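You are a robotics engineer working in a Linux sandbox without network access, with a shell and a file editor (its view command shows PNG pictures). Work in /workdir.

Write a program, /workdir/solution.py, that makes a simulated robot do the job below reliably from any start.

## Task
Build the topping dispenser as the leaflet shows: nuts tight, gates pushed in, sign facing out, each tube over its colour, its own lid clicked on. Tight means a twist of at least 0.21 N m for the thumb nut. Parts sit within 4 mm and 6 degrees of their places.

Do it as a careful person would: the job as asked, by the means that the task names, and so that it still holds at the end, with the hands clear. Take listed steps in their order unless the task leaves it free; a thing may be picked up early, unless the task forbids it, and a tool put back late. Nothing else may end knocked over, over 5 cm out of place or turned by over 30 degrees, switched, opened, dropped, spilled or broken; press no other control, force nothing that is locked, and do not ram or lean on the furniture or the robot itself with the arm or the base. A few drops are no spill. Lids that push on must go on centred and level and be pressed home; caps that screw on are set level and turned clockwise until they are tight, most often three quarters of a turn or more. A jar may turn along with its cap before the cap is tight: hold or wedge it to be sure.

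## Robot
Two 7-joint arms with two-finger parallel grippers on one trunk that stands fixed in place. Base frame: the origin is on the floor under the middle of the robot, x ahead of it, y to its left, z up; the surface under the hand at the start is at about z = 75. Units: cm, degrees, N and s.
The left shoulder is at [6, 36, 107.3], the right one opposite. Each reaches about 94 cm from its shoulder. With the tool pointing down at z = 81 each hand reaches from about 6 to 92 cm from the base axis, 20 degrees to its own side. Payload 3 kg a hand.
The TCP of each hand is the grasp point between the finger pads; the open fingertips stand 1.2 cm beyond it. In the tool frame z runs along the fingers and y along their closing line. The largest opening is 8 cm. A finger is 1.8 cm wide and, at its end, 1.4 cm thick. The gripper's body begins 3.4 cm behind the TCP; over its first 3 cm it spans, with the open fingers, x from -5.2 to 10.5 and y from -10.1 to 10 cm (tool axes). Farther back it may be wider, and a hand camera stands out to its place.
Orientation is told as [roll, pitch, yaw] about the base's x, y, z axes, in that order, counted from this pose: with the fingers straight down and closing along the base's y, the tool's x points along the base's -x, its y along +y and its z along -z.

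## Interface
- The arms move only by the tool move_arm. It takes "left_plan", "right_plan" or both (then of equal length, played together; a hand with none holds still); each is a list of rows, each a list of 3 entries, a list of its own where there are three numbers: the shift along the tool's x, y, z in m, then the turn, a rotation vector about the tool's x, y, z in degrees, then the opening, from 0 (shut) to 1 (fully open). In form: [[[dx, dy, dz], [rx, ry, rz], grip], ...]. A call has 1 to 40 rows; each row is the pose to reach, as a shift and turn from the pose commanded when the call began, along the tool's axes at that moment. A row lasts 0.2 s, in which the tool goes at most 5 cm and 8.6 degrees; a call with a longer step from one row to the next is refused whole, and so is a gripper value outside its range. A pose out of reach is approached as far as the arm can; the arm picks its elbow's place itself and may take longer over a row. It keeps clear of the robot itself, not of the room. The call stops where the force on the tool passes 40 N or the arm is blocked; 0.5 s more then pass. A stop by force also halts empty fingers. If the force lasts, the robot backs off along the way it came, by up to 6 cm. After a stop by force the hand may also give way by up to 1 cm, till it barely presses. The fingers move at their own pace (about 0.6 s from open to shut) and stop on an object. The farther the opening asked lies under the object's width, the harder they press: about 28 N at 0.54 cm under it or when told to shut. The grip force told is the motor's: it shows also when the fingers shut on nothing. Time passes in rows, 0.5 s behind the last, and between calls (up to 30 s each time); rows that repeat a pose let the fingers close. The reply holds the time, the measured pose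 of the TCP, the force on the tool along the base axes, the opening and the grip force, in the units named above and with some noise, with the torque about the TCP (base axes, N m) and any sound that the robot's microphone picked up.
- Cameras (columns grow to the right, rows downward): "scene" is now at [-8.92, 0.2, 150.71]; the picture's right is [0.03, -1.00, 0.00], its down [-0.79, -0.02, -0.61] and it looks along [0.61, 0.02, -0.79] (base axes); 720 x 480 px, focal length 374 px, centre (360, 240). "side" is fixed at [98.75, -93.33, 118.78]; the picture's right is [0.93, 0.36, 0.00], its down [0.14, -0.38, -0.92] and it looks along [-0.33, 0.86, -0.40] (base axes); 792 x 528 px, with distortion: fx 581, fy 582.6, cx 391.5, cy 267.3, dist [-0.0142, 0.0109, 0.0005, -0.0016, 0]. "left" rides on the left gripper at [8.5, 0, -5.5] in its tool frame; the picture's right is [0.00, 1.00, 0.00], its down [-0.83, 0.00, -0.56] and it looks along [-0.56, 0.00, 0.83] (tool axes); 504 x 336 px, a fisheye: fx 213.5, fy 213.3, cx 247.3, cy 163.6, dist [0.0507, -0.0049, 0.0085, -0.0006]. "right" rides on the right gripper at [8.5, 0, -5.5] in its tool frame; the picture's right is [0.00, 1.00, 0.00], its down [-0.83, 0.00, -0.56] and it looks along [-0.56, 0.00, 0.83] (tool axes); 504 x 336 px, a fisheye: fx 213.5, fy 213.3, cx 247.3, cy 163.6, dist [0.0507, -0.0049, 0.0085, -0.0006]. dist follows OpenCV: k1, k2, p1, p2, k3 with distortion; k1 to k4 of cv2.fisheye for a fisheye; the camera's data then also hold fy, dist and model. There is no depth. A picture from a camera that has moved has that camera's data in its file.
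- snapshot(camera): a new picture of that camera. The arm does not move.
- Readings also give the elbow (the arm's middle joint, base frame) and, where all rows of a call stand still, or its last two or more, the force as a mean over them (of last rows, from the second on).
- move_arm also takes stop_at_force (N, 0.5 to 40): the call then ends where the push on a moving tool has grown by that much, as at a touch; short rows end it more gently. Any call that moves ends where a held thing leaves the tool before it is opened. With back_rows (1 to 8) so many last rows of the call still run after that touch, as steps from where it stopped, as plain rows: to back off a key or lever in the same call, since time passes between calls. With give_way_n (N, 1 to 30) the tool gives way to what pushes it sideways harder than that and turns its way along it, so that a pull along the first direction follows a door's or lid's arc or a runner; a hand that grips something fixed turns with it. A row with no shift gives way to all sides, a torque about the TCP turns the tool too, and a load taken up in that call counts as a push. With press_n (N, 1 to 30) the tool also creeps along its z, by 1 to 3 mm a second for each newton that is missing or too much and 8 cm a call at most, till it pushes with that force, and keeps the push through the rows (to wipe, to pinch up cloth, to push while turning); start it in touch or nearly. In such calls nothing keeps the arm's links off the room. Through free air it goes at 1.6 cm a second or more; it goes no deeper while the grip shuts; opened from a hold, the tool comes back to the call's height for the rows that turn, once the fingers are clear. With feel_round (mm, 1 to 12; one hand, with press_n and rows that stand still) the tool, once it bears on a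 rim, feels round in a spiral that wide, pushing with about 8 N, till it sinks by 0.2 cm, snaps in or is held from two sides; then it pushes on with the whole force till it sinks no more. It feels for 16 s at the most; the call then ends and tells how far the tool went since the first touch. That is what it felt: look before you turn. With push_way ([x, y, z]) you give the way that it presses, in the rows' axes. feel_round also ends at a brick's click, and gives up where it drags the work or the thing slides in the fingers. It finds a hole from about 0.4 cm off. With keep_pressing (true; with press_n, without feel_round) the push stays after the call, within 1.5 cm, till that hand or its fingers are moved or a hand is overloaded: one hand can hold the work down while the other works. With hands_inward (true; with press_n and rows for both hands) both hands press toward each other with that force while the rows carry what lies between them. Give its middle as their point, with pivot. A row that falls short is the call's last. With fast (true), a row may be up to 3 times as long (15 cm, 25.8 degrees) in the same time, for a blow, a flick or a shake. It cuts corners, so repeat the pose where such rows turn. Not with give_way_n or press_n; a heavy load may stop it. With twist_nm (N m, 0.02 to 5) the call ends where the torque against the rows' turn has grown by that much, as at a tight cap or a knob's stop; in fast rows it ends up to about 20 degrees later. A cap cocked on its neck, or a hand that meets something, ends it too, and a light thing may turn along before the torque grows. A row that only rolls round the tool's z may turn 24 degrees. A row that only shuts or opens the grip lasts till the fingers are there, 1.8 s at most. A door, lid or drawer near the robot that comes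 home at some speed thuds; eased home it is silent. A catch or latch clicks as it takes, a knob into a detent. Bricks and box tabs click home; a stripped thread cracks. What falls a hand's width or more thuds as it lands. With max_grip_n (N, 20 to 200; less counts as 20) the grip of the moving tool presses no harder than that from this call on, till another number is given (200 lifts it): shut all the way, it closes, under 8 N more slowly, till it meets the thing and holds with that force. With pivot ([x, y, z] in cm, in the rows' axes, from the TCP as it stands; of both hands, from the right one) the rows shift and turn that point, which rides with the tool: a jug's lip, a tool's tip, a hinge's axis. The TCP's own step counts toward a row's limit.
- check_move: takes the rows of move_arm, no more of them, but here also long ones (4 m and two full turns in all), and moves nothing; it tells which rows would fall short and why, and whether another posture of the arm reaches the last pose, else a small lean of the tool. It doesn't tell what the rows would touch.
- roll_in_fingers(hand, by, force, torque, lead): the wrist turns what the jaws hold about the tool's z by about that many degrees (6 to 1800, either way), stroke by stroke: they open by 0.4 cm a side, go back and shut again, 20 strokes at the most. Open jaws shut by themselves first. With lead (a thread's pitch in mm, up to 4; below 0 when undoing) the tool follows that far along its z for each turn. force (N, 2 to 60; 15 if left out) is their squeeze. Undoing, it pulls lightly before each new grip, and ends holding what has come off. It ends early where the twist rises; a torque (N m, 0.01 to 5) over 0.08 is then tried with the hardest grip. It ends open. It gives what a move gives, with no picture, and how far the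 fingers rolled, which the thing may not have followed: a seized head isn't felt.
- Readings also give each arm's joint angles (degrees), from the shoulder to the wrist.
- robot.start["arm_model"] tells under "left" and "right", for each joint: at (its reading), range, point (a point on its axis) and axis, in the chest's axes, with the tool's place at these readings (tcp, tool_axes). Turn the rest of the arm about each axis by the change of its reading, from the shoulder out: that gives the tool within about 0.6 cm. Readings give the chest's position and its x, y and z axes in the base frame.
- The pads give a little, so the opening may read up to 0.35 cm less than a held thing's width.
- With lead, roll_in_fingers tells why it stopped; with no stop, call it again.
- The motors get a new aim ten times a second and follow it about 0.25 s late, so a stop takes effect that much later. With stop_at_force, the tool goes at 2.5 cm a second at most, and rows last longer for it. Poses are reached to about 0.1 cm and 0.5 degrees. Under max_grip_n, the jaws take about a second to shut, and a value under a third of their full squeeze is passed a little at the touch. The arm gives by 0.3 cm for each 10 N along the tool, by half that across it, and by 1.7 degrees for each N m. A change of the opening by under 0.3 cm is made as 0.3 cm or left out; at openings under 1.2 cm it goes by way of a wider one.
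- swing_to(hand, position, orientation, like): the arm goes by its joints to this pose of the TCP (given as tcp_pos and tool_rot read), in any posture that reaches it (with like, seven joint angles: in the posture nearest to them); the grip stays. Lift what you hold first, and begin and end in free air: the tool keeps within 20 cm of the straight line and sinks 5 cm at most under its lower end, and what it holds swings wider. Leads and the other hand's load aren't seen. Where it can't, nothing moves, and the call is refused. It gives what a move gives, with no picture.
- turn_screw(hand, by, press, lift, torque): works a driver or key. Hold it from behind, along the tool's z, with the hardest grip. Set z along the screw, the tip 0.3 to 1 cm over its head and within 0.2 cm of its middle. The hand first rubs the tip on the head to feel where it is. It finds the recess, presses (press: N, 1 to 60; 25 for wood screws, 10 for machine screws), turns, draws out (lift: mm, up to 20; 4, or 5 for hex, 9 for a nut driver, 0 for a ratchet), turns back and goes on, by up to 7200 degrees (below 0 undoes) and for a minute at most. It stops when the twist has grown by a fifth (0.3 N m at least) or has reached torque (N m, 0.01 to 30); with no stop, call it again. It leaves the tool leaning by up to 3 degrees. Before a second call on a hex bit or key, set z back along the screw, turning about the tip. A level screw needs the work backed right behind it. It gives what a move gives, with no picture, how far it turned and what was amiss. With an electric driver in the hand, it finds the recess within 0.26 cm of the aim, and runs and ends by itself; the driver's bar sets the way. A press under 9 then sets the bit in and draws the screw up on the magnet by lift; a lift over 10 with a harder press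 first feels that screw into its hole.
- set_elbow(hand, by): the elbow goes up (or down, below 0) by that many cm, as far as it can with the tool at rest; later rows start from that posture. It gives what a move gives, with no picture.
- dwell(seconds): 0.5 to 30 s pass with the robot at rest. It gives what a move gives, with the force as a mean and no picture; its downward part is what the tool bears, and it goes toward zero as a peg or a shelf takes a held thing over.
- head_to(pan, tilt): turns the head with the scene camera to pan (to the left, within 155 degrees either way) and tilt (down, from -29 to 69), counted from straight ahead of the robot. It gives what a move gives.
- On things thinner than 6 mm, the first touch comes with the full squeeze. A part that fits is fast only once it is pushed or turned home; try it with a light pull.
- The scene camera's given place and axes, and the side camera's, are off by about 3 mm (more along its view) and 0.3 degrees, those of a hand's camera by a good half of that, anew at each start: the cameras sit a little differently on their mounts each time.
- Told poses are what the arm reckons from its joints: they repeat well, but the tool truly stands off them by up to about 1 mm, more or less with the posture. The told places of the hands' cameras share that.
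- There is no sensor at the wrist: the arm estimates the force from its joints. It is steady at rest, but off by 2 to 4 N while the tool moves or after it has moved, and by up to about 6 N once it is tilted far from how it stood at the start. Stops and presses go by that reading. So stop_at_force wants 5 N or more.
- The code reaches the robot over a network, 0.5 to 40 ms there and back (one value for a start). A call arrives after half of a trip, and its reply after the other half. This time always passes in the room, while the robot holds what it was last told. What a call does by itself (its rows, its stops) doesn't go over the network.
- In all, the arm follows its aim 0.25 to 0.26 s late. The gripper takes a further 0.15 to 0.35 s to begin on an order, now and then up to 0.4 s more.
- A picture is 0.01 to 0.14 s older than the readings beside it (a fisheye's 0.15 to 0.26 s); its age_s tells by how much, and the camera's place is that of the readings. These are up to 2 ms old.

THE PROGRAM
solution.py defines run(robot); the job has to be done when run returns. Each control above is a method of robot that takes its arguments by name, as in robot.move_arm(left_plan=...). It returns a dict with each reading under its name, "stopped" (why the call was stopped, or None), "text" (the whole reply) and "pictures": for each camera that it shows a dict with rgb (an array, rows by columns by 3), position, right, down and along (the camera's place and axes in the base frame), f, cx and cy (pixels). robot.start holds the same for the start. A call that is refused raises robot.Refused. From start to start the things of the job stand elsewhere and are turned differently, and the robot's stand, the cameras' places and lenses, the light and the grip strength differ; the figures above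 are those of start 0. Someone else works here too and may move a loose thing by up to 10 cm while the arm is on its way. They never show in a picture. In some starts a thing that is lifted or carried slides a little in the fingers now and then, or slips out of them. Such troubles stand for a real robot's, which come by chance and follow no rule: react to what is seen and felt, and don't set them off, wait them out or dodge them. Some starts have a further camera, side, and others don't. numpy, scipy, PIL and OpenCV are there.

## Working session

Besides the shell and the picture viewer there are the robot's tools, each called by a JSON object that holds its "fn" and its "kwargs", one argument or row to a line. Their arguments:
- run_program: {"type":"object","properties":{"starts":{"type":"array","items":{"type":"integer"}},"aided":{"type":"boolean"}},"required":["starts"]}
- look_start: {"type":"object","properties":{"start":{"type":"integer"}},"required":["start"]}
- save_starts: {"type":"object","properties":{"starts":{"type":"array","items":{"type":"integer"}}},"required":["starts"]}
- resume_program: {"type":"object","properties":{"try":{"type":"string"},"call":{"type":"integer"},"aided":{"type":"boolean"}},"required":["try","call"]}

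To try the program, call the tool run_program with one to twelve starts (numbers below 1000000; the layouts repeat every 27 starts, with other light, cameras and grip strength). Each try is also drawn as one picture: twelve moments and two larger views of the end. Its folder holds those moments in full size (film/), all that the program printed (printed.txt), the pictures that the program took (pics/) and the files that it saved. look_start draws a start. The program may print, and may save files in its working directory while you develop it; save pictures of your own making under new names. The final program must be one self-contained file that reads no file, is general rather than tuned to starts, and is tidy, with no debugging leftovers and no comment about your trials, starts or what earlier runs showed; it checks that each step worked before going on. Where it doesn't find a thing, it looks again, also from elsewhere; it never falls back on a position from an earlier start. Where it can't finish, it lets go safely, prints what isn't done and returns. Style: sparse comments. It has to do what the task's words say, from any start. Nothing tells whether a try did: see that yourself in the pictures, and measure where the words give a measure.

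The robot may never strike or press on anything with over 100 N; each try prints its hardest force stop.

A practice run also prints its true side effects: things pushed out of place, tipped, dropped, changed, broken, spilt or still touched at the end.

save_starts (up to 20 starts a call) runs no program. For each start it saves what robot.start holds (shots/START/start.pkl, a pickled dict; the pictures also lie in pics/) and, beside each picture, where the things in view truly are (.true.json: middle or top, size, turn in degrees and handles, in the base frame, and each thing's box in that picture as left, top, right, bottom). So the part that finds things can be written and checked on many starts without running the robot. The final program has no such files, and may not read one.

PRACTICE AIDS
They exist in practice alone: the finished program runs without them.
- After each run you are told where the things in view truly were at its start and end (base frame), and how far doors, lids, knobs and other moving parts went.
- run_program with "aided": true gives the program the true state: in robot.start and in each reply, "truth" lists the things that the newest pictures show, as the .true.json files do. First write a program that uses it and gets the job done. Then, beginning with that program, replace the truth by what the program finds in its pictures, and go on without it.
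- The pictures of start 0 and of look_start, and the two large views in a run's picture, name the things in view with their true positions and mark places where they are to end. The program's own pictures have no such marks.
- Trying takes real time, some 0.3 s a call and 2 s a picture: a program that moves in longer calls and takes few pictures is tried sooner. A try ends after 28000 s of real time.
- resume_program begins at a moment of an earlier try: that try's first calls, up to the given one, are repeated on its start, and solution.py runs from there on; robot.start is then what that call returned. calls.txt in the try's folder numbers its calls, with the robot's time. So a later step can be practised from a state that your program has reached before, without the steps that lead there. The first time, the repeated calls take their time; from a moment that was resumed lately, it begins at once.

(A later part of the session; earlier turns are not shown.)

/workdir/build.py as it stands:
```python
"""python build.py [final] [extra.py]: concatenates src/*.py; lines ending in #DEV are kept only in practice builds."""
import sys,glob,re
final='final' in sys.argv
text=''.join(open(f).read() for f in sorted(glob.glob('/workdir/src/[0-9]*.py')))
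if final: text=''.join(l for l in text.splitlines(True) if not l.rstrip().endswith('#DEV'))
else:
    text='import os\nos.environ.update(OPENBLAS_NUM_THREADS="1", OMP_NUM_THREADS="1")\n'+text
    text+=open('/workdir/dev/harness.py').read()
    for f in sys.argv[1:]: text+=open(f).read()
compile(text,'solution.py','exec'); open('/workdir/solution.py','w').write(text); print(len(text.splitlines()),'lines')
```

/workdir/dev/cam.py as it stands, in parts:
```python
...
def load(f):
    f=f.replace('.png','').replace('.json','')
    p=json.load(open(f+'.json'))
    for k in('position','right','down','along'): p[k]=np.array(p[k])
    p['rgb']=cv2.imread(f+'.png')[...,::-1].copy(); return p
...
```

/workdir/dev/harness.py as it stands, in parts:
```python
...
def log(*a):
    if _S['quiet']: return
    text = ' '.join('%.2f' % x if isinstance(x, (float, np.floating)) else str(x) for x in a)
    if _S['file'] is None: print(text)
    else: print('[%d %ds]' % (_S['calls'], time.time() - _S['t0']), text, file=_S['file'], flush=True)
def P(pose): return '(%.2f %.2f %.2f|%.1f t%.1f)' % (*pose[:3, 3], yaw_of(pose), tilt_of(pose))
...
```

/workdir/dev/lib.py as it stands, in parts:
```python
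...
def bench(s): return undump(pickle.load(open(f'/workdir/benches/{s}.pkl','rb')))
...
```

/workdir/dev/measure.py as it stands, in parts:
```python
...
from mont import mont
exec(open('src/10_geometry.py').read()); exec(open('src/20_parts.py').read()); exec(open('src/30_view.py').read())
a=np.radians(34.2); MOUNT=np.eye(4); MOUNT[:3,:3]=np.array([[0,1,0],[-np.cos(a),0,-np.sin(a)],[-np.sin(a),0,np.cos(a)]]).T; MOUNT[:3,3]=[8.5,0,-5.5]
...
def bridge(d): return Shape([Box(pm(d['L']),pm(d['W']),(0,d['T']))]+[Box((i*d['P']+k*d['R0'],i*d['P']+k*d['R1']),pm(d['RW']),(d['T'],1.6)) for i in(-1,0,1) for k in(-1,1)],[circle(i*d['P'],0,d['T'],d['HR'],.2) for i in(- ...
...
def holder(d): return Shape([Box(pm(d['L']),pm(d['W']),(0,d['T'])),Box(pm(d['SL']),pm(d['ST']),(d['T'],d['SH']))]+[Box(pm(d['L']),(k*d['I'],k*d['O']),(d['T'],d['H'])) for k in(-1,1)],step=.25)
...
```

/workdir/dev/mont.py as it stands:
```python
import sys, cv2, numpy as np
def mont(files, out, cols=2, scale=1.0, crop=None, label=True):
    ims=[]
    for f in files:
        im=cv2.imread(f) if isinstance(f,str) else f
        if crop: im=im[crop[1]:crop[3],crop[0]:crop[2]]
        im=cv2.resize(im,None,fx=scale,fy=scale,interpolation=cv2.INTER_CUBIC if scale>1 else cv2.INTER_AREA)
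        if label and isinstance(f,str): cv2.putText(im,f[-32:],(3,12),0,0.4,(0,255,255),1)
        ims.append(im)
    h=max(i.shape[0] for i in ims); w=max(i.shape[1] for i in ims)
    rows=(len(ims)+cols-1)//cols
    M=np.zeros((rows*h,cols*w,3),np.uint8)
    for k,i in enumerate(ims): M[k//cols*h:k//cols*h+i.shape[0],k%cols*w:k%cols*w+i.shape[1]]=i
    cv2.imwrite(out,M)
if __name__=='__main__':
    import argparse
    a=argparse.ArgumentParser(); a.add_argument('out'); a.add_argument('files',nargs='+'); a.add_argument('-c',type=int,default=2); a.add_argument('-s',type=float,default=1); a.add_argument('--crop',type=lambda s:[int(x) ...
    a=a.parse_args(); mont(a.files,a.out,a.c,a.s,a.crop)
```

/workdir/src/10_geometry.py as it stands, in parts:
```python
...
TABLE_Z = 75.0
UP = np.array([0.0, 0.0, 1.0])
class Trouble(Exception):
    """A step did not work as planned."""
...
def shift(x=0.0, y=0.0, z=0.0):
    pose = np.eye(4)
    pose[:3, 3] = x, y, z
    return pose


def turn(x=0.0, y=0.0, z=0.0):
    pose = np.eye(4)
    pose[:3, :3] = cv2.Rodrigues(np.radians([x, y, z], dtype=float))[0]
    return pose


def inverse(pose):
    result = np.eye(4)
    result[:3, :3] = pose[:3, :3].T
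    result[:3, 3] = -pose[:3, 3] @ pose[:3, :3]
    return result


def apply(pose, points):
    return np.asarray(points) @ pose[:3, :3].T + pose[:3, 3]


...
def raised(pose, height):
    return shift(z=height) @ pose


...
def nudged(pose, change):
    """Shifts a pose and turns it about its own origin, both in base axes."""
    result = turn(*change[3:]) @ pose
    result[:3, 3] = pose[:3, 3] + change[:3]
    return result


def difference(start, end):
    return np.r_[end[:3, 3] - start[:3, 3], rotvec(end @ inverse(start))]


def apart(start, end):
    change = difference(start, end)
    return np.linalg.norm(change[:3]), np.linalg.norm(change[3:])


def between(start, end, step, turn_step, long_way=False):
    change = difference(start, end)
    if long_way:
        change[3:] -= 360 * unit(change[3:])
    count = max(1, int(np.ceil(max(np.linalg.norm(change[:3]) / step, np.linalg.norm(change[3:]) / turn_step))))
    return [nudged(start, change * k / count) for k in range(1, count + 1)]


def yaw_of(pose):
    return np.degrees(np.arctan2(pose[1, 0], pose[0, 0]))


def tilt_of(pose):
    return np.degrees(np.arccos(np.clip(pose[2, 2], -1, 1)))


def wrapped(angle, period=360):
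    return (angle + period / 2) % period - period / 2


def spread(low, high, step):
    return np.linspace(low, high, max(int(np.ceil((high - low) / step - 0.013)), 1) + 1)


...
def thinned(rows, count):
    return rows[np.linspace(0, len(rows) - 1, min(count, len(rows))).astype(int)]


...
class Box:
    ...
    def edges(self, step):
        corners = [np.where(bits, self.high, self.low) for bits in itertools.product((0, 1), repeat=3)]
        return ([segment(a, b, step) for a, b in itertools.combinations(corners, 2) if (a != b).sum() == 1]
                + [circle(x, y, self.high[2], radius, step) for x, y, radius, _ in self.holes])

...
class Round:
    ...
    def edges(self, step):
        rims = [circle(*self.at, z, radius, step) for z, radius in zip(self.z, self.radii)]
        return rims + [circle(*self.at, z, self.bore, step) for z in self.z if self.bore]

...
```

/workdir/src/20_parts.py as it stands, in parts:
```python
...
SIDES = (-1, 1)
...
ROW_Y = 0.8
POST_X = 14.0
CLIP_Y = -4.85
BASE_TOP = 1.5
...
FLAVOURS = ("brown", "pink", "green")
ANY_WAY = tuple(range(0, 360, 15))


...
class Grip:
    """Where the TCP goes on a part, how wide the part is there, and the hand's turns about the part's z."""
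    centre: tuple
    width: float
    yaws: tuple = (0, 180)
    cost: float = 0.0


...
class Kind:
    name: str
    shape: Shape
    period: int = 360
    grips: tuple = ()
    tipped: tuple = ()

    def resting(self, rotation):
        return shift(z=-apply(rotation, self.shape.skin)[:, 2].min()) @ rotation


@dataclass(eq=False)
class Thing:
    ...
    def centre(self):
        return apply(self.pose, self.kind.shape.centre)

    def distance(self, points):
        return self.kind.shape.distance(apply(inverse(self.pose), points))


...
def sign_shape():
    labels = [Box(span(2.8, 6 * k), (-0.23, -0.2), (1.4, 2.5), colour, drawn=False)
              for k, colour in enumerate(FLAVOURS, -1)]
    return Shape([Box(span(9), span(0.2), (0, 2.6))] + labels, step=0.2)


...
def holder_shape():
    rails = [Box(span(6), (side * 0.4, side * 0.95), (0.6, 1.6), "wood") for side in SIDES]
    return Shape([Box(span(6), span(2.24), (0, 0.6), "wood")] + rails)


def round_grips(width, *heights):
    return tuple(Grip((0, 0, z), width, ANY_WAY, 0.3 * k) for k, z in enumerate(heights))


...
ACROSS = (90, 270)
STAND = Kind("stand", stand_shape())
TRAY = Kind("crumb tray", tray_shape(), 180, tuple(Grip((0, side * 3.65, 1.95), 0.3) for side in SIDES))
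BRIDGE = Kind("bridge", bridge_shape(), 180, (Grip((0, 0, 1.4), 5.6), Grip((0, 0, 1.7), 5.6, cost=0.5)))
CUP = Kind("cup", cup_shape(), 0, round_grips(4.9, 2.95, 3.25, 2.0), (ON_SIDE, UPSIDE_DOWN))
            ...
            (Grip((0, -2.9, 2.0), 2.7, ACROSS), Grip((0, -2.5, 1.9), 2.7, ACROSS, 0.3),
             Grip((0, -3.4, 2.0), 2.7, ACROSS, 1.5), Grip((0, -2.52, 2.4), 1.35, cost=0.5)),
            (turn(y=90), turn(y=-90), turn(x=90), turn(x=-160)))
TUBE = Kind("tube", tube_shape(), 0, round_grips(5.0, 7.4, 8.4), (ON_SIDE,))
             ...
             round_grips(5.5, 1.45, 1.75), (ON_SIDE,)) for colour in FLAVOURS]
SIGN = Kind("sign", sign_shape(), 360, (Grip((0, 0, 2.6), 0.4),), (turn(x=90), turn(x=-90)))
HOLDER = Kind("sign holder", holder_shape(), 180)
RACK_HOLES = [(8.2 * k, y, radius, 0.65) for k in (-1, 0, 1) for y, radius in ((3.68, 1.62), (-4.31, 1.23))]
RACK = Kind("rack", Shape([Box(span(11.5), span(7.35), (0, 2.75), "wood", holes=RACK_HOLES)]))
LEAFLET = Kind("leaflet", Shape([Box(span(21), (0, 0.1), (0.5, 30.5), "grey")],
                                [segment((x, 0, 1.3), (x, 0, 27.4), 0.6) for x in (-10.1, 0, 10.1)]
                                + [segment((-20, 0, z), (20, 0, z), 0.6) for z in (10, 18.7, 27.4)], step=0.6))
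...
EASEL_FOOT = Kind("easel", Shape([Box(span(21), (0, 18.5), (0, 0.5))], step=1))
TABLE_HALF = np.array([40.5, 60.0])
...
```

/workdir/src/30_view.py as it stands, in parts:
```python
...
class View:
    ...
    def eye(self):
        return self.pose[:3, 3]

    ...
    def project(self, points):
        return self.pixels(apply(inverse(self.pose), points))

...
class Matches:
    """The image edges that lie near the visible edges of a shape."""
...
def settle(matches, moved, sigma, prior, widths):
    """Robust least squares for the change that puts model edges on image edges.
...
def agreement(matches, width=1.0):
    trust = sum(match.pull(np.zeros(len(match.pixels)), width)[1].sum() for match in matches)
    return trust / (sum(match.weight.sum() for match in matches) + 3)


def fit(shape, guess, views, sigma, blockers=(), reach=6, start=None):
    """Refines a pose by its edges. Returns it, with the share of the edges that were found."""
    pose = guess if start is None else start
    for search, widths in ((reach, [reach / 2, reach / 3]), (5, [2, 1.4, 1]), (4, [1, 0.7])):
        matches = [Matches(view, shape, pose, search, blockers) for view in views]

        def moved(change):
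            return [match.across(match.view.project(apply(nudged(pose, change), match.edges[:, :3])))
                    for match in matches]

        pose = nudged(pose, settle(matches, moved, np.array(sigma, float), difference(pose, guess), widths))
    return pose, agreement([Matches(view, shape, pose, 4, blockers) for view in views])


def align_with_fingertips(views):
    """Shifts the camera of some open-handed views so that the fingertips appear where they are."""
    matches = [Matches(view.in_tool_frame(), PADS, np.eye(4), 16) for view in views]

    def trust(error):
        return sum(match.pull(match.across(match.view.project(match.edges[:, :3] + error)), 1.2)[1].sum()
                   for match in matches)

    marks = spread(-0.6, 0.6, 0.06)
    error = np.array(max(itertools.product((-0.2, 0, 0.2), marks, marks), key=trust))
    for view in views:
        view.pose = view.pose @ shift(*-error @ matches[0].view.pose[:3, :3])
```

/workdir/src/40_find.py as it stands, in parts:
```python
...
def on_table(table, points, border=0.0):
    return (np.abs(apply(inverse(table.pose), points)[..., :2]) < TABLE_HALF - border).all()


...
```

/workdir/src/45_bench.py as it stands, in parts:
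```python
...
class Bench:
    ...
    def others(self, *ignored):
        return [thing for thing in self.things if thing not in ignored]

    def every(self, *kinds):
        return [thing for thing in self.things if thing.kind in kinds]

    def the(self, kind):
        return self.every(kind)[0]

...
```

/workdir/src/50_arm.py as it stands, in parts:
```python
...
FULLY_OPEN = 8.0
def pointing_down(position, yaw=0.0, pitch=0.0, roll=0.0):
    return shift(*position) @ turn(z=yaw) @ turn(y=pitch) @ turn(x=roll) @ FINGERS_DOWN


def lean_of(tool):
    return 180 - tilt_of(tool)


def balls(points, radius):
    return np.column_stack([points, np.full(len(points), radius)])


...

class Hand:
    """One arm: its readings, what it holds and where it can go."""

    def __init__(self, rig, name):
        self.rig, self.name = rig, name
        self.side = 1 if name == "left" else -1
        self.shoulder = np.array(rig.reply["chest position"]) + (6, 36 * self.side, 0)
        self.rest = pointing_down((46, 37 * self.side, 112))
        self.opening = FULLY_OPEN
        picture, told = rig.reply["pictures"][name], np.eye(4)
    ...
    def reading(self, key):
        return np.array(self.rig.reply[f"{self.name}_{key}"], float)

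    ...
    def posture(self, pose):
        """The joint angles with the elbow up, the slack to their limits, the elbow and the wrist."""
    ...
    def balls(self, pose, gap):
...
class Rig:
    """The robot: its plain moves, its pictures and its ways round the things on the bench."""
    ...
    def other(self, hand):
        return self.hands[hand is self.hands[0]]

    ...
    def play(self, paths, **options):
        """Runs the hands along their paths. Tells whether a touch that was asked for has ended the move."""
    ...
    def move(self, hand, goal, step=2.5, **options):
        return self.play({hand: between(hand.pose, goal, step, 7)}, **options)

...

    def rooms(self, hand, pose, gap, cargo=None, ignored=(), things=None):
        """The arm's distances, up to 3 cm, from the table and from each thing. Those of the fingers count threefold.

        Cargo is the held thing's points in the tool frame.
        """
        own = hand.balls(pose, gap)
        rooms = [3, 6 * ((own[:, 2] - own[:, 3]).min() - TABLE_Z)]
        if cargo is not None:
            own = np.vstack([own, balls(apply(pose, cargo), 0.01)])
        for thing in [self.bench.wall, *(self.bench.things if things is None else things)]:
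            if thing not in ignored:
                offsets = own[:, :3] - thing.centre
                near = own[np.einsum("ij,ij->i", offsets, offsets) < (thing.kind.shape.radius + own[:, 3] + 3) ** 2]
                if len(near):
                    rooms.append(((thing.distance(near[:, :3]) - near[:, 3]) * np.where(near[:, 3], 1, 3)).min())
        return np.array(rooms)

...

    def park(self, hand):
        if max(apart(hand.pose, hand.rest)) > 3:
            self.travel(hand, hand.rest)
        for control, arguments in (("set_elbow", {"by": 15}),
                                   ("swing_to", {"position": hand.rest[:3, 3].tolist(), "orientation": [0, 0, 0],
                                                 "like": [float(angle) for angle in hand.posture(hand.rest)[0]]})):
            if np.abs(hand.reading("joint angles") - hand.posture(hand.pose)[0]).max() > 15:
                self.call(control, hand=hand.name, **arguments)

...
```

View /tmp/m.png

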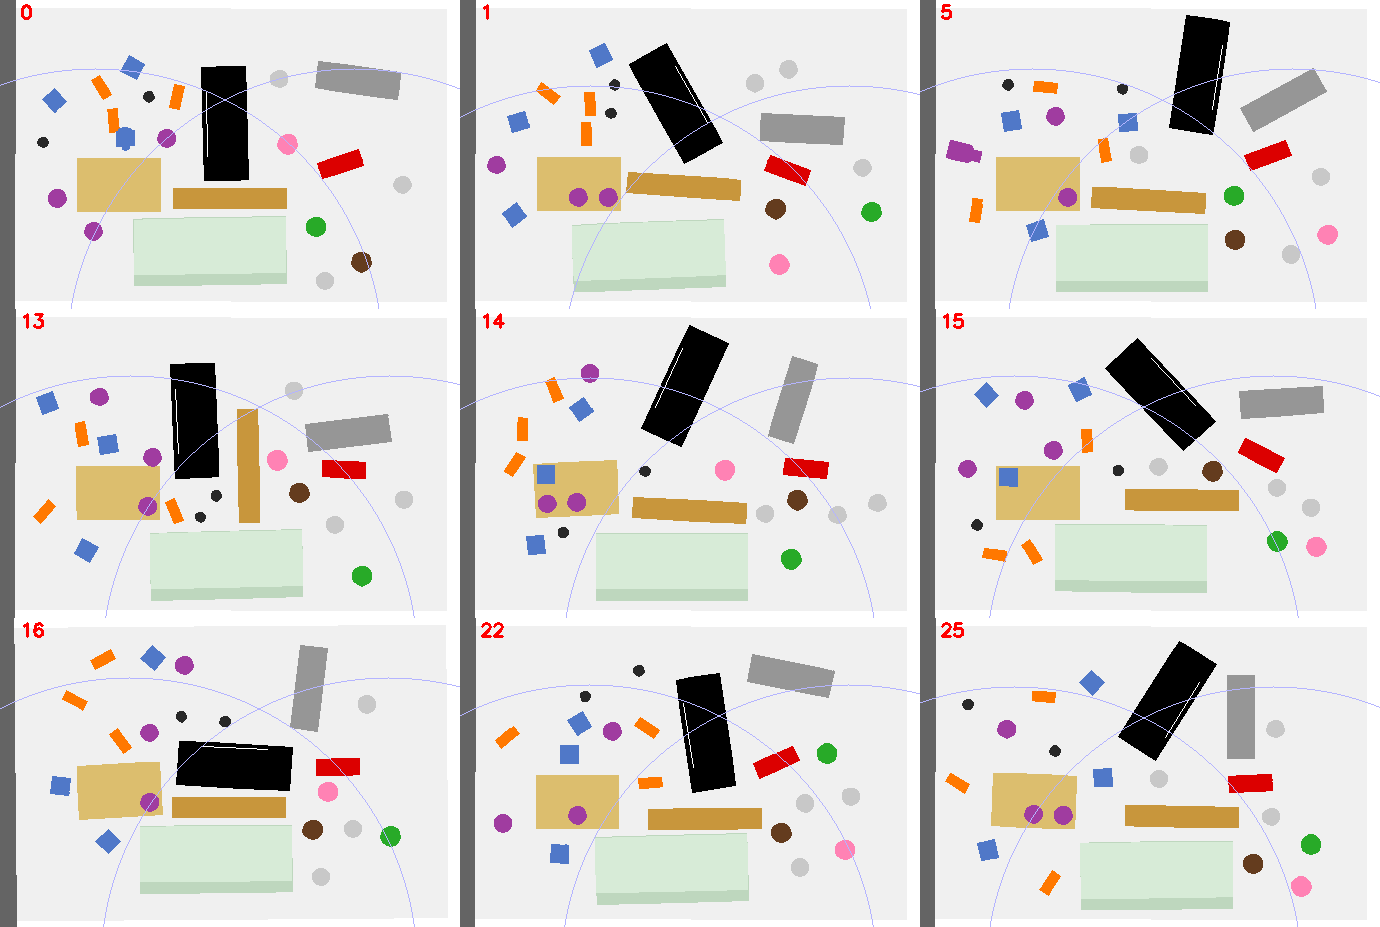

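```bash
cd /workdir && python - <<'EOF'
s=open('src/20_parts.py').read()
s=s.replace('ANY_WAY = tuple(range(0, 360, 15))\n','')
s=s.replace('''    yaws: tuple = (0, 180)
    cost: float = 0.0
''','''    yaws: tuple = (0,)
    cost: float = 0.0
    play: float = 1.6
''')
s=s.replace('''    tipped: tuple = ()

''','''    tipped: tuple = ()

    @cached_property
    def symmetries(self):
        return [turn(z=yaw) for yaw in range(0, 360, self.period or 15)]

''')
s=s.replace('''def round_grips(width, *heights):
    return tuple(Grip((0, 0, z), width, ANY_WAY, 0.3 * k) for k, z in enumerate(heights))
''','''def axial_grips(width, *heights, yaws=(0,)):
    return tuple(Grip((0, 0, z), width, yaws, 0.3 * k) for k, z in enumerate(heights))
''').replace('round_grips','axial_grips')
s=s.replace('tuple(Grip((0, side * 3.65, 1.95), 0.3) for side in SIDES))','(Grip((0, 3.6, 1.95), 0.3, (0, 180)), Grip((0, 3.6, 2.15), 0.3, (0, 180), 0.3)))')
s=s.replace('(Grip((0, 0, 1.4), 5.6), Grip((0, 0, 1.7), 5.6, cost=0.5)))','(Grip((0, 0, 2.46), 5.54, (90,), play=0.66), Grip((0, 0, 1.7), 5.6, cost=3)))')
s=s.replace('axial_grips(4.1, 5.45, 5.75) + (Grip((0, 0, 4.0), 4.8, ACROSS, 0.2), Grip((0, 0, 3.7), 5.0, cost=0.4)),','''axial_grips(4.1, 5.45, 5.75, yaws=range(0, 180, 15))
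             + (Grip((0, 0, 3.7), 4.8, (90,), -0.5), Grip((0, 0, 3.7), 5.0, cost=0.4)),''')
s=s.replace('Grip((0, -2.52, 2.4), 1.35, cost=0.5)','Grip((0, -2.52, 2.4), 1.35, (0, 180), 0.5)')
s=s.replace('''SIGN = Kind("sign", sign_shape(), 360, (Grip((0, 0, 2.6), 0.4),), (turn(x=90), turn(x=-90)))
HOLDER = Kind("sign holder", holder_shape(), 180)
''','''SIGN = Kind("sign", sign_shape(), 360, (Grip((0, 0, 2.6), 0.4, (0, 180)),), (turn(x=90), turn(x=-90)))
HOLDER = Kind("sign holder", holder_shape(), 360, (Grip((0, 0, 1.95), 1.9, (0, 180)), Grip((0, 0, 2.2), 1.9, (0, 180), 0.5)))
IN_HOLDER = shift(z=0.6)
''')
open('src/20_parts.py','w').write(s)

s=open('src/30_view.py').read()
a=s.index('def fit('); b=s.index('def align_with')
s=s[:a]+'''def fit(shape, guess, views, sigma, blockers=(), reach=6, about=(0, 0, 0)):
    """Refines a pose by its edges, turning it about one of its points. Also gives the share of the edges found."""
    pose = guess = guess @ shift(*about)
    back = inverse(shift(*about))
    for search, widths in ((reach, [reach / 2, reach / 3]), (5, [2, 1.4, 1]), (4, [1, 0.7])):
        matches = [Matches(view, shape, pose @ back, search, blockers) for view in views]

        def moved(change):
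            return [match.across(match.view.project(apply(nudged(pose, change) @ back, match.edges[:, :3])))
                    for match in matches]

        pose = nudged(pose, settle(matches, moved, np.array(sigma, float), difference(pose, guess), widths))
    return pose @ back, agreement([Matches(view, shape, pose @ back, 4, blockers) for view in views])


'''+s[b:]
open('src/30_view.py','w').write(s)

s=open('src/50_arm.py').read()
a=s.index('    def rooms('); b=s.index('    def park(')
s=s[:a]+'''    def rooms(self, own, things):
        """The distances of some balls, up to 3 cm, from each thing. Those of the fingers count threefold."""
        rooms = np.full(len(things), 3.0)
        for k, thing in enumerate(things):
            offsets = own[:, :3] - thing.centre
            near = own[np.einsum("ij,ij->i", offsets, offsets) < (thing.kind.shape.radius + own[:, 3] + 3) ** 2]
            if len(near):
                rooms[k] = ((thing.distance(near[:, :3]) - near[:, 3]) * np.where(near[:, 3], 1, 3)).min(initial=3)
        return rooms

    def arms_apart(self, poses):
        first, second = [np.vstack([own[:-40:20] + (0, 0, 0, 1.5), own[-40:]])
                         for own in (hand.balls(poses.get(hand, hand.pose), FULLY_OPEN) for hand in self.hands)]
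        return (np.linalg.norm(first[:, None, :3] - second[:, :3], axis=2) - first[:, 3:] - second[:, 3]).min()

    def route(self, team, start, goal, load=None, hold=np.eye(4)):
        """A frame's way up, across and down that keeps clear of everything, or None.

        The team tells where each tool is in that frame, and the hold where the load is.
        """
        things = [self.bench.wall, *self.bench.others(load)]
        cargo = apply(hold, thinned(load.kind.shape.skin, 300)) if load else np.zeros((0, 3))

        def room(pose):
            tools = {hand: pose @ offset for hand, offset in team.items()}
            own = [hand.balls(tool, max(hand.gap, hand.opening)) for hand, tool in tools.items()]
            return min(*self.rooms(np.vstack(own + [balls(apply(pose, cargo), 0.01)]), things), self.arms_apart(tools))

        def slack(pose):
            return min(hand.slack(pose @ offset) for hand, offset in team.items())

        lowest = max(start[2, 3], goal[2, 3], TABLE_Z + 10 + np.linalg.norm(cargo, axis=1).max(initial=0).clip(2, 9))
        least_slack, pace = min(0, slack(start) - 0.2, slack(goal) - 0.2), 1 / len(team)
        for height, detour, long_way in itertools.product(lowest + np.array([0, 5, 10, 16, 22]), (0, 1), (0, 1)):
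            ends = [raised(pose, height - pose[2, 3]) for pose in (start, goal)]
            across = between(*ends, (2.8 if detour else 3.8) * pace, 7.5 * pace, long_way)
            if detour:
                middle = np.mean([hand.shoulder[:2] for hand in team], axis=0) * 0.6 + (56, 0)
                bulge = (*middle, height) - across[len(across) // 2][:3, 3]
                across += [across[-1]] * int(np.linalg.norm(bulge) * 2 - len(across))
                across = [shift(*bulge * np.sin(np.pi * k / len(across))) @ pose for k, pose in enumerate(across, 1)]
            up, down = between(start, ends[0], 3 * pace, 7), between(ends[1], goal, 2.5 * pace, 7)
            if all(slack(pose) > least_slack for pose in up + across + down):
                needs = (across, min(1.5, *map(room, ends))), (up, min(0.5, room(start))), (down, min(0.5, room(goal)))
                if all(room(pose) > need - 0.3 for poses, need in needs for pose in poses):
                    return up + across + down
        return None

    def travel(self, hand, goal):
        path = self.route({hand: np.eye(4)}, hand.pose, goal, hand.load, hand.hold)
        if path is None:
            raise Trouble(f"the {hand.name} hand has no free way")
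        self.play({hand: path + [goal]})

'''+s[b:]
s=s.replace('''class Hand:
''','''def over_table(own):
    return (own[:, 2] - own[:, 3]).min() - TABLE_Z


class Hand:
''')
open('src/50_arm.py','w').write(s)

s=open('src/45_bench.py').read()
s+='''
    def free_spots(self, thing, near, reserved=()):
        """Places on the table for a thing, first the roomy ones that lie near the given points."""
        marks = [spread(6 - half, half - 6, 3) for half in TABLE_HALF]
        points = apply(self.table.pose, list(itertools.product(*marks, [0])))
        room = np.min([other.distance(points + 0.3 * UP) for other in [self.wall, *self.others(thing), *reserved]], 0)
        room -= min(thing.kind.shape.radius, 5)
        cost = np.maximum(6 - room, 0) ** 2 + sum(np.linalg.norm(points - point, axis=1) for point in near) / 3
        return [points[k] for k in np.argsort(cost) if room[k] > 0.5]
'''
open('src/45_bench.py','w').write(s)
EOF
cat > src/60_plan.py <<'EOF'


# ---------------------------------------------------------------- planning

PITCHES = [0] + [side * angle for angle in (10, 20, 30, 38, 45, 60, 75, 90, 120, 135, 150) for side in SIDES]
FURNITURE = (LEAFLET, EASEL_FOOT, RACK, HOLDER, SIGN)
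IN_CLIPS = shift(0, CLIP_Y, BASE_TOP)
SIGN_SPAN, SIGN_LEAN = 14.3, 24
POST_GRIP_Z, POST_WIDTH, FRICTION_RADIUS = 8.9, 1.8, 13.6


@dataclass
class Seat:
    """Where a part belongs on its parent, and how deep it slides in along which of its own axes."""
    parent: Thing
    offset: np.ndarray
    depth: float
    axis: tuple = (0, 0, -1)

    def pose(self, short=0.0):
        return self.parent.pose @ self.offset @ shift(*-short * np.array(self.axis))

    @property
    def way(self):
        return self.pose()[:3, :3] @ self.axis


@dataclass
class Grasp:
    """A way to bring a part to a goal: take is the tool in the part's frame, hold the part in the tool's."""
    cost: float
    hand: Hand
    grip: Grip
    take: np.ndarray
    hold: np.ndarray
    goal: np.ndarray


class Site:
    """A pose in which a part is taken or put, with the best tool pose there for each way of holding it."""

    def __init__(self, rig, thing, pose, most_lean=50):
        self.rig, self.part, self.most_lean = rig, Thing(thing.kind, pose), most_lean
        self.things = [rig.bench.wall, *rig.bench.others(thing)]
        self.stance = lru_cache(maxsize=None)(self.stance)

    def strain(self, hand, tool):
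        if lean_of(tool) > self.most_lean + 3:
            return np.inf
        joints, slack = hand.posture(tool)[:2]
        if slack < 0.4 or (slack := min(slack, hand.slack(raised(tool, 12)))) < 0.4:
            return np.inf
        return (lean_of(tool) / 20) ** 2 + 1.5 / (slack + 0.5) + abs(joints[6]) / 400

    def crowding(self, hand, tool, gap):
        own = hand.balls(tool, gap)
        if over_table(own) < 0.1 or self.rig.rooms(own, [self.part])[0] < 0.1:
            return np.inf
        rooms = self.rig.rooms(own, self.things)
        return np.inf if rooms.min() < 0.35 else (np.maximum(2 - rooms, 0) ** 2).sum()

    def stance(self, hand, grip, yaw, pitch):
        hold = pointing_down(grip.centre, yaw, pitch)
        tools = [self.part.pose @ symmetry @ hold for symmetry in self.part.kind.symmetries]
        best = np.inf, None
        for strain, k in sorted((self.strain(hand, tool), k) for k, tool in enumerate(tools)):
            if strain >= best[0]:
                break
            cost = strain + self.crowding(hand, tools[k], grip.width + grip.play)
            if cost < best[0]:
                best = cost, tools[k]
        return best


def post_of(stand, side):
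    return apply(stand, (side * POST_X, ROW_Y, POST_GRIP_Z))


def swivelled(pose, pivot, angle):
    return shift(*pivot) @ turn(z=angle) @ shift(*-pivot) @ pose


def towed(stand, side, goal):
    """The stand's poses as one post is drawn straight to where it is in the goal."""
    way, poses = post_of(goal, side) - post_of(stand, side), [stand]
    count = int(np.linalg.norm(way)) + 1
    for _ in range(count):
        post = post_of(poses[-1], side)
        lever = (post - poses[-1][:3, 3]) * (1, 1, 0)
        spin = np.cross(lever, way / count)[2] / (FRICTION_RADIUS ** 2 + lever @ lever)
        poses.append(shift(*way / count) @ swivelled(poses[-1], post, np.degrees(spin)))
    return poses


def swung(stand, side, goal):
    """The stand's poses as one post is led round the other till the stand is turned like the goal."""
    angle = wrapped(yaw_of(goal) - yaw_of(stand))
    return [swivelled(stand, post_of(stand, -side), part) for part in np.linspace(0, angle, int(abs(angle) / 2) + 2)]


class Planner:
    """Chooses grasps, stopovers and the stand's place. It moves nothing."""

    def __init__(self, rig):
        self.rig, self.bench = rig, rig.bench

    def site(self, thing, pose=None, most_lean=50):
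        return Site(self.rig, thing, thing.pose if pose is None else pose, most_lean)

    def grasp(self, source, target):
        best = None
        for pitch, grip, hand in itertools.product(PITCHES, source.part.kind.grips, self.rig.hands):
            if abs(abs(pitch) - tilt_of(target.part.pose)) > target.most_lean + 3:
                continue
            for yaw in grip.yaws:
                bound = (best.cost if best else 1000) - grip.cost
                if ((abs(pitch) - tilt_of(target.part.pose)) / 20) ** 2 < bound:
                    first, take = source.stance(hand, grip, yaw, pitch)
                    second, put = target.stance(hand, grip, yaw, pitch) if first < bound else (np.inf, None)
                    if first + second < bound:
                        best = Grasp(first + second + grip.cost, hand, grip, inverse(source.part.pose) @ take,
                                     inverse(put) @ target.part.pose, target.part.pose)
        return best

    def resting_places(self, thing, rest, near, reserved=(), yaw_step=30):
        kind = thing.kind
        things = [self.bench.wall, *self.bench.others(thing), *reserved]
        for point in self.bench.free_spots(thing, near, reserved):
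            for yaw in range(0, max(kind.period, 1) if tilt_of(rest) < 1 else 360, yaw_step):
                pose = shift(*point) @ turn(z=yaw) @ rest
                skin = apply(pose, thinned(kind.shape.skin, 150))
                if on_table(self.bench.table, skin, 2) and self.rig.rooms(balls(skin, 0.01), things).min() > 1.5:
                    yield pose

    def stopover(self, thing, target=None, reserved=()):
        """A move to a place on the table from which the target is in reach, or at least to a less tipped pose."""
        source, kind = self.site(thing), thing.kind
        near = [thing.centre, target.part.centre if target else (55, thing.centre[1], TABLE_Z)]
        for rest in [np.eye(4)] + [kind.resting(way) for way in kind.tipped if tilt_of(way) < tilt_of(thing.pose) - 20]:
            options = []
            for pose in itertools.islice(self.resting_places(thing, rest, near, reserved), 400):
                site = self.site(thing, pose)
                first = self.grasp(source, site)
                second = first and (self.grasp(site, target) if target and tilt_of(rest) < 1 else first)
                if second:
                    options.append((first.cost + second.cost + 0.1 * len(options), first))
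                if len(options) == 6:
                    break
            if options:
                return min(options, key=lambda option: option[0])[1]
        return None

    def sign_team(self, stand):
        """The tools in the sign's frame as they press on its ends, leaning away from the bridge."""
        left_end = 1 if stand[1, 0] > 0 else -1
        return {hand: pointing_down((left_end * hand.side * SIGN_SPAN, -0.3, 2.6), 90, -SIGN_LEAN)
                for hand in self.rig.hands}

    def stand_slack(self, stand):
        """The least reach that the arms have to spare in the steps, with the stand in this pose."""
        slack = min(hand.slack(raised(stand @ IN_CLIPS @ offset, height))
                    for hand, offset in self.sign_team(stand).items() for height in (0, 24))
        for x, z in itertools.product((-POST_X, 0, POST_X), (4, 30)):
            if slack > 0:
                tool = pointing_down(apply(stand, (x, 0, z)))
                slack = min(slack, max(hand.slack(tool) for hand in self.rig.hands) - 2)
        return slack

    def roomy(self, stand):
        tools = {hand: stand @ IN_CLIPS @ offset for hand, offset in self.sign_team(stand).items()}
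        own = np.vstack([hand.balls(tool, FULLY_OPEN) for hand, tool in tools.items()])
        things = [self.bench.wall, *self.bench.every(LEAFLET, RACK)]
        return self.rig.rooms(own, things).min() > 0.5 and self.rig.arms_apart(tools) > 1.5

    def post_grip(self, poses, side):
        """A hand and its path that lead a post through the stand's poses, closing along the way."""
        posts = np.array([post_of(pose, side) for pose in poses])
        headings = [np.degrees(np.arctan2(y, x)) for x, y, _ in np.gradient(posts, axis=0)]
        things = [self.bench.wall, *self.bench.every(*FURNITURE, TUBE)]
        for pitch, hand, yaw in itertools.product((0, -15, 15, -30, 30), self.rig.hands, (-90, 90)):
            path = [pointing_down(post, heading + yaw, pitch) for post, heading in zip(posts, headings)]
            checked = path[::3] + [path[-1], raised(path[0], 8), raised(path[-1], 8)]
            if (all(hand.slack(tool) > 0.8 for tool in checked)
                    and all(self.rig.rooms(hand.balls(tool, 4), things).min() > 0.8 for tool in checked)):
                return hand, path
        return None

    def in_the_way(self, poses):
        things = self.bench.others(self.bench.the(STAND))
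        skins = [apply(thing.pose, thinned(thing.kind.shape.skin, int(12 * thing.kind.shape.radius))) for thing in things]
        points, base = np.vstack(skins), STAND.shape.solids[0]
        room = np.min([base.distance(apply(inverse(pose), points) * (1, 1, 0)) for pose in poses[::-3]], axis=0)
        owners = np.repeat(np.arange(len(things)), list(map(len, skins)))
        before = base.distance(apply(inverse(poses[0]), points) * (1, 1, 0))
        return [things[k] for k in np.unique(owners[room < np.minimum(1.5, before - 0.2)])]

    def stand_move(self):
        """The post to draw first, the goal, the poses on the way and the parts to clear, for the easiest move."""
        stand = self.bench.the(STAND).pose

        def length(goal):
            return sum(np.linalg.norm(post_of(goal, side) - post_of(stand, side)) for side in SIDES)

        goals = [shift(x, y, stand[2, 3]) @ turn(z=side * 90 + yaw) for x in np.arange(48, 77, 1.5)
                 for y in range(-24, 25, 2) for side in SIDES for yaw in range(-30, 31, 10)]
        least, best = np.inf, None
        for goal in sorted(goals, key=length):
            if length(goal) >= least:
                break
            if self.stand_slack(goal) < 2 or not self.roomy(goal):
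                continue
            for side in SIDES:
                first = towed(stand, side, goal)
                second = swung(first[-1], -side, goal)
                blocking = self.in_the_way(first + second)
                cost = length(goal) + sum(np.inf if thing.kind in FURNITURE else 5 + 2 * thing.kind.shape.radius
                                          for thing in blocking)
                if cost < least and self.post_grip(first, side) and self.post_grip(second, -side):
                    least, best = cost, (side, goal, first + second, blocking)
        return best

    def sign_in_reach(self, sign, pose):
        """Whether both hands can take the sign in this pose and bring it over the clips."""
        stand = self.bench.the(STAND).pose
        team, things = self.sign_team(stand), [self.bench.wall, *self.bench.others(*self.bench.every(SIGN, HOLDER))]
        tools = {hand: pose @ shift(x=np.sign(offset[0, 3])) @ offset for hand, offset in team.items()}
        return (all(hand.slack(tool) > 0.8 for hand, tool in tools.items())
                and all(self.rig.rooms(hand.balls(tool, FULLY_OPEN), things).min() > 1 for hand, tool in tools.items())
                and self.rig.arms_apart(tools) > 3
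                and self.rig.route(team, raised(pose, 2), raised(stand @ IN_CLIPS, 3), sign) is not None)

    def holder_move(self, holder, sign):
        """A move of the holder that brings the sign within reach of both hands."""
        source = self.site(holder, most_lean=20)
        for pose in self.resting_places(holder, np.eye(4), [holder.centre], yaw_step=15):
            if self.sign_in_reach(sign, pose @ IN_HOLDER) and (grasp := self.grasp(source, self.site(holder, pose))):
                return grasp
        return None
EOF
cat >> dev/lib.py <<'EOF'
class FakeRobot:
    Refused=KeyError
    def __init__(s): s.start=pickle.load(open('/workdir/shots/0/start.pkl','rb'))
def offline(b):
    rig=Rig(FakeRobot()); rig.bench=b
    for h in rig.hands: rig.reply[h.name+'_tcp_pos']=h.rest[:3,3].tolist(); rig.reply[h.name+'_tool_rot']=[0,0,0]
    return rig,Planner(rig)
EOF
cat > dev/p1.py <<'EOF'
exec(open('dev/lib.py').read())
ims=[]
for s in map(int,sys.argv[1:]):
    b=bench(s); rig,pl=offline(b); st=b.the(STAND); t0=time.time(); b.things.append(Thing(SIGN,b.the(HOLDER).pose@IN_HOLDER))
    sl=pl.stand_slack(st.pose); ok=sl>.7 and pl.roomy(st.pose)
    if ok: print(s,'ok %.1f'%sl,end='; '); continue
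    m=pl.stand_move()
    print('\n',s,'%.1f'%sl,pl.roomy(st.pose),P(st.pose),m and (P(m[1]),[t.kind.name for t in m[3]]),'%.0fs'%(time.time()-t0),end=' ')
EOF
python dev/p1.py $(seq 0 26)
```

```text
 0 -6.1 False (70.64 -0.03 74.91|-178.6 t0.0) ('(60.00 -6.00 74.91|110.0 t0.0)', ['bridge', 'pink lid']) 10s 
 1 -20.1 False (81.15 12.33 74.96|29.4 t0.0) ('(60.00 8.00 74.96|80.0 t0.0)', ['bridge']) 10s 
 2 -3.1 False (68.90 -0.26 74.92|87.1 t0.0) ('(63.00 0.00 74.92|90.0 t0.0)', ['bridge']) 6s 
 3 -14.8 True (74.95 7.45 74.92|47.8 t0.0) ('(63.00 8.00 74.92|80.0 t0.0)', []) 0s 
 4 -7.3 True (67.37 -17.53 74.95|-97.4 t0.0) ('(49.50 10.00 74.95|120.0 t0.0)', ['crumb tray', 'slide gate', 'slide gate', 'slide gate', 'thumb nut', 'cup']) 15s 
 5 -11.5 False (84.16 -10.35 74.86|-8.7 t0.0) ('(63.00 0.00 74.86|90.0 t0.0)', ['valve body', 'cup', 'thumb nut', 'slide gate']) 11s 
 6 -3.7 True (67.23 7.82 74.85|92.4 t0.0) ('(63.00 6.00 74.85|80.0 t0.0)', []) 0s 
 7 -8.4 True (63.13 -21.22 74.99|-87.7 t0.0) ('(51.00 2.00 74.99|120.0 t0.0)', ['crumb tray', 'cup', 'thumb nut', 'slide gate', 'thumb nut']) 15s 8 ok 0.7; 
 9 -10.9 True (57.13 -19.14 74.88|-90.5 t0.0) ('(49.50 8.00 74.88|120.0 t0.0)', ['crumb tray', 'thumb nut', 'cup']) 15s 10 ok 2.1; 
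 11 -1.1 True (66.92 4.67 74.96|88.2 t0.0) ('(63.00 4.00 74.96|90.0 t0.0)', ['bridge']) 5s 
 12 -1.1 True (65.07 8.22 74.87|90.0 t0.0) ('(63.00 8.00 74.87|80.0 t0.0)', ['bridge']) 5s 
 13 -7.4 False (73.56 18.15 74.92|-177.7 t0.0) ('(63.00 8.00 74.92|80.0 t0.0)', ['bridge', 'pink lid', 'tube']) 12s 
 14 -31.1 False (83.60 9.76 74.94|155.2 t0.0) ('(63.00 4.00 74.94|90.0 t0.0)', ['pink lid', 'thumb nut']) 5s 
 15 -24.9 True (80.80 -4.68 74.93|43.2 t0.0) ('(63.00 -4.00 74.93|90.0 t0.0)', ['brown lid', 'cup', 'thumb nut']) 8s 16 ok 3.7; 
 17 -6.8 True (61.64 -4.74 74.98|-95.4 t0.0) ('(48.00 -8.00 74.98|120.0 t0.0)', ['slide gate', 'cup', 'cup', 'tube']) 14s 
 18 -16.4 True (74.60 4.50 74.90|37.4 t0.0) ('(63.00 4.00 74.90|90.0 t0.0)', ['crumb tray']) 8s 
 19 -3.7 True (65.71 9.17 74.88|95.1 t0.0) ('(63.00 8.00 74.88|80.0 t0.0)', []) 0s 20 ok 4.1; 
 21 -1.3 True (65.28 8.21 74.94|90.0 t0.0) ('(61.50 8.00 74.94|90.0 t0.0)', ['slide gate']) 1s 
 22 -5.7 False (72.71 3.60 74.94|-171.4 t0.0) ('(61.50 10.00 74.94|80.0 t0.0)', ['bridge', 'slide gate', 'slide gate']) 11s 
 23 -8.9 True (62.24 -24.13 74.93|-89.3 t0.0) ('(55.50 4.00 74.93|110.0 t0.0)', ['crumb tray', 'thumb nut', 'thumb nut', 'cup']) 15s 
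 24 -20.9 True (73.55 8.49 74.84|143.0 t0.0) ('(63.00 2.00 74.84|90.0 t0.0)', ['crumb tray']) 7s 
 25 -2.3 False (82.03 -6.59 75.07|-32.5 t0.0) ('(63.00 0.00 75.07|90.0 t0.0)', ['cup', 'valve body']) 11s 26 ok 1.2; 
```

```bash
cd /workdir && cut -c1-210 runs/009*/log.txt | sed -n '15,38p'; cat > /tmp/p.py <<'EOF'
exec(open('dev/lib.py').read())
b=bench(17); rig,pl=offline(b)
for x in (56,62,68,74):
    st=shift(x,-5,75)@turn(z=-90)
    for h,o in pl.sign_team(st).items():
        for z in (0,24):
            j,s=h.posture(raised(st@IN_CLIPS@o,z))[:2]; print(x,h.name,z,np.round(j),'%.1f'%s)
EOF
python /tmp/p.py; python -c "
import pickle;s=pickle.load(open('/workdir/shots/0/start.pkl','rb'));print(s['arm_model']['left'])"
```

```text
left [32, 45, 82] [15, 0, 0] [31.97, 45.1, 81.95] [15.4, 0.2, 0.1] [-72.2, -74.2, 106.1, 170.8, 95.0, 58.5, -59.3] [4.0, 4.0, 113.71] None ["left joints allow a turn about the tool's z of: [150.0, -170.0]"]
left [32, 45, 100] [15, 0, 0] [31.96, 45.01, 100.04] [14.6, -0.2, -0.2] [-65.6, -84.6, 60.7, 169.5, 52.3, 77.5, -55.7] [-0.29, 4.71, 114.31] None ["left joints allow a turn about the tool's z of: [240.0, -180.0
left [60, 10, 105] [0, 0, 0] [60.21, 9.95, 104.73] [0.4, 0.5, 0.2] [-87.7, -68.9, 80.9, 102.9, 66.9, 94.0, -12.8] [12.99, 6.69, 119.9] None ["left joints allow a turn about the tool's z of: [220.0, -130.0]"]
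left [32, 45, 100] [-15, 0, 90] [32.02, 45.12, 99.84] [-15.6, 0.0, 89.9] [-79.6, -98.9, 57.6, 173.9, 73.8, 97.5, 18.1] [7.12, 3.4, 106.79] None ["left joints allow a turn about the tool's z of: [220.0, -100.0]"
left [32, 45, 82] [-15, 0, 90] [32.18, 45.14, 99.53] [-15.1, -0.1, 89.9] [-79.6, -98.5, 58.7, 173.7, 74.2, 97.2, 18.2] [7.19, 3.4, 106.89] None ['left hand out of reach, approached as far as the arm can: row 1 
left [32, 45, 100] [-15, 0, 90] [31.97, 45.02, 100.02] [-15.1, 0.3, 89.9] [-79.2, -97.4, 56.8, 173.5, 72.4, 96.7, 18.5] [6.8, 3.4, 107.7] None ["left joints allow a turn about the tool's z of: [220.0, -100.0]"]
left [60, 10, 105] [0, 0, 0] [60.09, 10.07, 104.95] [0.3, 0.2, 0.0] [-86.2, -62.3, 84.2, 103.9, 61.4, 88.7, -11.2] [12.3, 7.92, 122.7] None ["left joints allow a turn about the tool's z of: [220.0, -130.0]"]
left [32, 45, 100] [-15, 0, 0] [31.82, 44.85, 99.72] [-15.5, -0.5, 0.2] [-75.2, -59.0, 46.1, 163.8, 48.4, 84.6, -64.3] [5.59, 11.11, 128.5] None ["left joints allow a turn about the tool's z of: [230.0, -200.0]
left [32, 45, 82] [-15, 0, 0] [31.95, 45.07, 82.0] [-14.8, 0.1, -0.2] [-97.9, -29.3, 88.0, 167.2, 72.4, 46.6, -77.8] [16.31, 21.99, 135.0] None ["left joints allow a turn about the tool's z of: [140.0, -200.0]"
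left [32, 45, 100] [-15, 0, 0] [32.1, 45.0, 100.01] [-14.9, 0.2, 0.1] [-74.9, -58.3, 46.1, 163.0, 47.3, 84.0, -63.4] [5.51, 11.41, 128.79] None ["left joints allow a turn about the tool's z of: [230.0, -200.0]"
left [60, 10, 105] [0, 0, 0] [60.01, 9.98, 104.97] [0.2, 0.3, 0.1] [-86.0, -61.3, 84.7, 103.9, 60.6, 88.1, -10.6] [12.3, 8.11, 123.09] None ["left joints allow a turn about the tool's z of: [220.0, -130.0]"]
left [32, 30, 100] [0, -25, 0] [35.41, 27.75, 100.48] [-0.2, -22.4, 0.0] [-35.9, -98.7, 65.0, 173.8, 77.5, 81.9, -30.0] [-15.29, 11.31, 106.0] None ['left hand out of reach, approached as far as the arm can: ro
left [32, 30, 82] [0, -25, 0] [35.45, 27.72, 100.26] [-0.2, -22.3, 0.0] [-35.9, -98.4, 65.6, 173.9, 77.9, 81.7, -30.1] [-15.29, 11.31, 106.0] None ['left hand out of reach, approached as far as the arm can: row
left [32, 30, 100] [0, -25, 0] [35.45, 27.72, 100.27] [-0.2, -22.3, 0.0] [-35.9, -98.4, 65.6, 173.9, 77.9, 81.7, -30.1] [-15.29, 11.31, 106.0] None ['left hand out of reach, approached as far as the arm can: ro
left [60, 10, 105] [0, 0, 0] [60.0, 10.1, 104.97] [0.1, 0.4, 0.2] [-86.2, -62.2, 84.2, 103.9, 61.5, 88.9, -11.0] [12.4, 7.99, 122.79] None ["left joints allow a turn about the tool's z of: [220.0, -130.0]"]
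left [32, 30, 100] [0, 25, 0] [32.09, 30.01, 99.77] [-0.4, 24.8, -0.5] [-59.3, -65.3, 63.1, 152.3, 41.6, 100.3, -34.9] [-1.5, 8.9, 123.92] None ["left joints allow a turn about the tool's z of: [210.0, -170.0]"
left [32, 30, 82] [0, 25, 0] [32.02, 30.1, 81.99] [0.2, 25.1, 0.2] [-71.1, -60.0, 97.2, 156.9, 65.9, 78.7, -37.8] [4.68, 6.98, 122.19] None ["left joints allow a turn about the tool's z of: [260.0, -160.0]"]
left [32, 30, 100] [0, 25, 0] [31.92, 29.99, 100.05] [0.2, 24.7, 0.2] [-58.5, -65.2, 62.4, 152.4, 41.0, 100.3, -33.7] [-1.89, 9.09, 124.0] None ["left joints allow a turn about the tool's z of: [210.0, -170.0]"
left [60, 10, 105] [0, 0, 0] [60.08, 9.95, 105.0] [0.2, 0.6, 0.0] [-86.4, -61.5, 84.7, 103.5, 60.7, 88.6, -10.7] [12.48, 8.1, 123.1] None ["left joints allow a turn about the tool's z of: [220.0, -130.0]"]
left [32, 30, 100] [40, 0, 0] [32.01, 30.06, 99.63] [39.6, -0.8, -0.3] [-32.4, -83.6, 74.2, 162.9, 34.6, 77.9, -11.2] [-16.0, 12.61, 113.1] None ["left joints allow a turn about the tool's z of: [250.0, -140.0]
left [32, 30, 86] [40, 0, 0] [31.88, 30.0, 85.95] [40.2, 0.3, 0.2] [-37.5, -75.2, 101.5, 163.9, 54.5, 63.7, -4.4] [-13.69, 10.69, 113.78] None ["left joints allow a turn about the tool's z of: [260.0, -130.0]"]
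left [32, 30, 100] [40, 0, 0] [32.03, 29.99, 100.08] [39.8, 0.2, 0.1] [-33.2, -83.0, 73.5, 162.0, 33.3, 78.7, -11.4] [-15.7, 12.41, 113.5] None ["left joints allow a turn about the tool's z of: [250.0, -140.0]"
left [60, 10, 105] [0, 0, 0] [60.08, 10.06, 105.04] [0.1, 0.1, 0.1] [-85.2, -51.9, 89.7, 105.0, 52.7, 81.1, -7.2] [12.08, 10.5, 126.8] None ["left joints allow a turn about the tool's z of: [220.0, -130.0]"]
left [60, 10, 105] [0, 0, -100] [59.93, 9.93, 104.96] [0.2, -0.1, -100.2] [-86.5, -34.3, 100.5, 107.3, 36.2, 69.7, -98.2] [12.92, 16.5, 132.6] None ["left joints allow a turn about the tool's z of: [120.0, -230
56 left 0 [ 29.  25.   0. 122. -46.  16.  72.] -5.9
56 left 24 [ 32.  -9.   0. 141. -26.  30.  53.] 5.7
56 right 0 [ 20.  23.   0. 122. -35.  14.  52.] -9.0
56 right 24 [ 21. -17.   0. 151. -20.  25.  38.] 4.6
62 left 0 [ 26.  30.   0. 117. -43.  15.  66.] -4.5
62 left 24 [ 29.  -1.   0. 132. -24.  29.  48.] 5.8
62 right 0 [ 17.  28.   0. 118. -32.  13.  47.] -7.2
62 right 24 [ 19.  -8.   0. 141. -18.  25.  34.] 4.6
68 left 0 [ 24.  36.   0. 111. -40.  15.  61.] -2.9
68 left 24 [ 26.   7.   0. 122. -21.  31.  42.] 6.3
68 right 0 [ 15.  33.   0. 113. -29.  13.  42.] -5.2
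68 right 24 [ 17.   1.   0. 130. -16.  26.  30.] 5.0
74 left 0 [ 22.  42.   0. 105. -37.  14.  56.] -1.0
74 left 24 [ 24.  16.   0. 110. -18.  33.  37.] 7.2
74 right 0 [ 14.  38.   0. 107. -26.  13.  39.] -3.2
74 right 24 [ 15.  10.   0. 119. -13.  28.  26.] 5.9
{'at': [11.81, 5.81, 6.6, 122.55, -0.87, 51.73, 18.89], 'range': [[-164.0, 164.0], [-99.0, 99.0], [-164.0, 164.0], [6.0, 174.0], [-164.0, 164.0], [-33.0, 179.0], [-209.0, 119.0]], 'point': [[6.0, 36.0, 0.0], [6.0, 36.0, 0.0], [9.13, 35.34, 31.44], [16.92, 32.75, 30.61], [50.3, 21.45, 13.27], [50.3, 21.45, 13.27], [58.62, 18.61, 2.56]], 'axis': [[0.0, 0.0, -1.0], [0.2046, 0.9788, 0.0], [-0.0992, 0.0207, -0.9949], [0.3151, 0.949, -0.0116], [-0.7423, 0.2541, 0.6201], [0.3241, 0.946, 0.0003], [0.0008, -0.0006, 1.0]], 'slides': [False, False, False, False, False, False, False], 'tcp': [58.61, 18.61, -7.44], 'tool_axes': [[-1.0, 0.0003, 0.0008], [0.0003, 1.0, 0.0006], [-0.0008, 0.0006, -1.0]]}
```

```bash
cd /workdir && cat > /tmp/x.py <<'EOF'
def practice(robot):
    rig=Rig(robot); L,R=rig.hands
    def go(x,yl,yr,z,p):
        try: rig.play({h:between(h.pose,pointing_down((x,y,z),0,-p),2,4)+[pointing_down((x,y,z),0,-p)] for h,y in((L,yl),(R,yr))})
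        except Trouble as e: log(e)
        log(x,yl,yr,z,p,*[a for h,y in((L,yl),(R,yr)) for a in (np.round(h.reading('joint angles')).astype(int),'%.0f'%h.slack(h.pose),np.array(apart(h.pose,pointing_down((x,y,z),0,-p))))])
    for yl,yr in((9,-20),(-9,-38)):
        go(57,yl,yr,108,0)
        for z,p in((100,24),(92,24),(92,32),(92,38),(92,44),(92,50),(92,38),(100,24),(108,0)): go(57,yl,yr,z,p)
EOF
python build.py /tmp/x.py
```

```text
1448 lines
```

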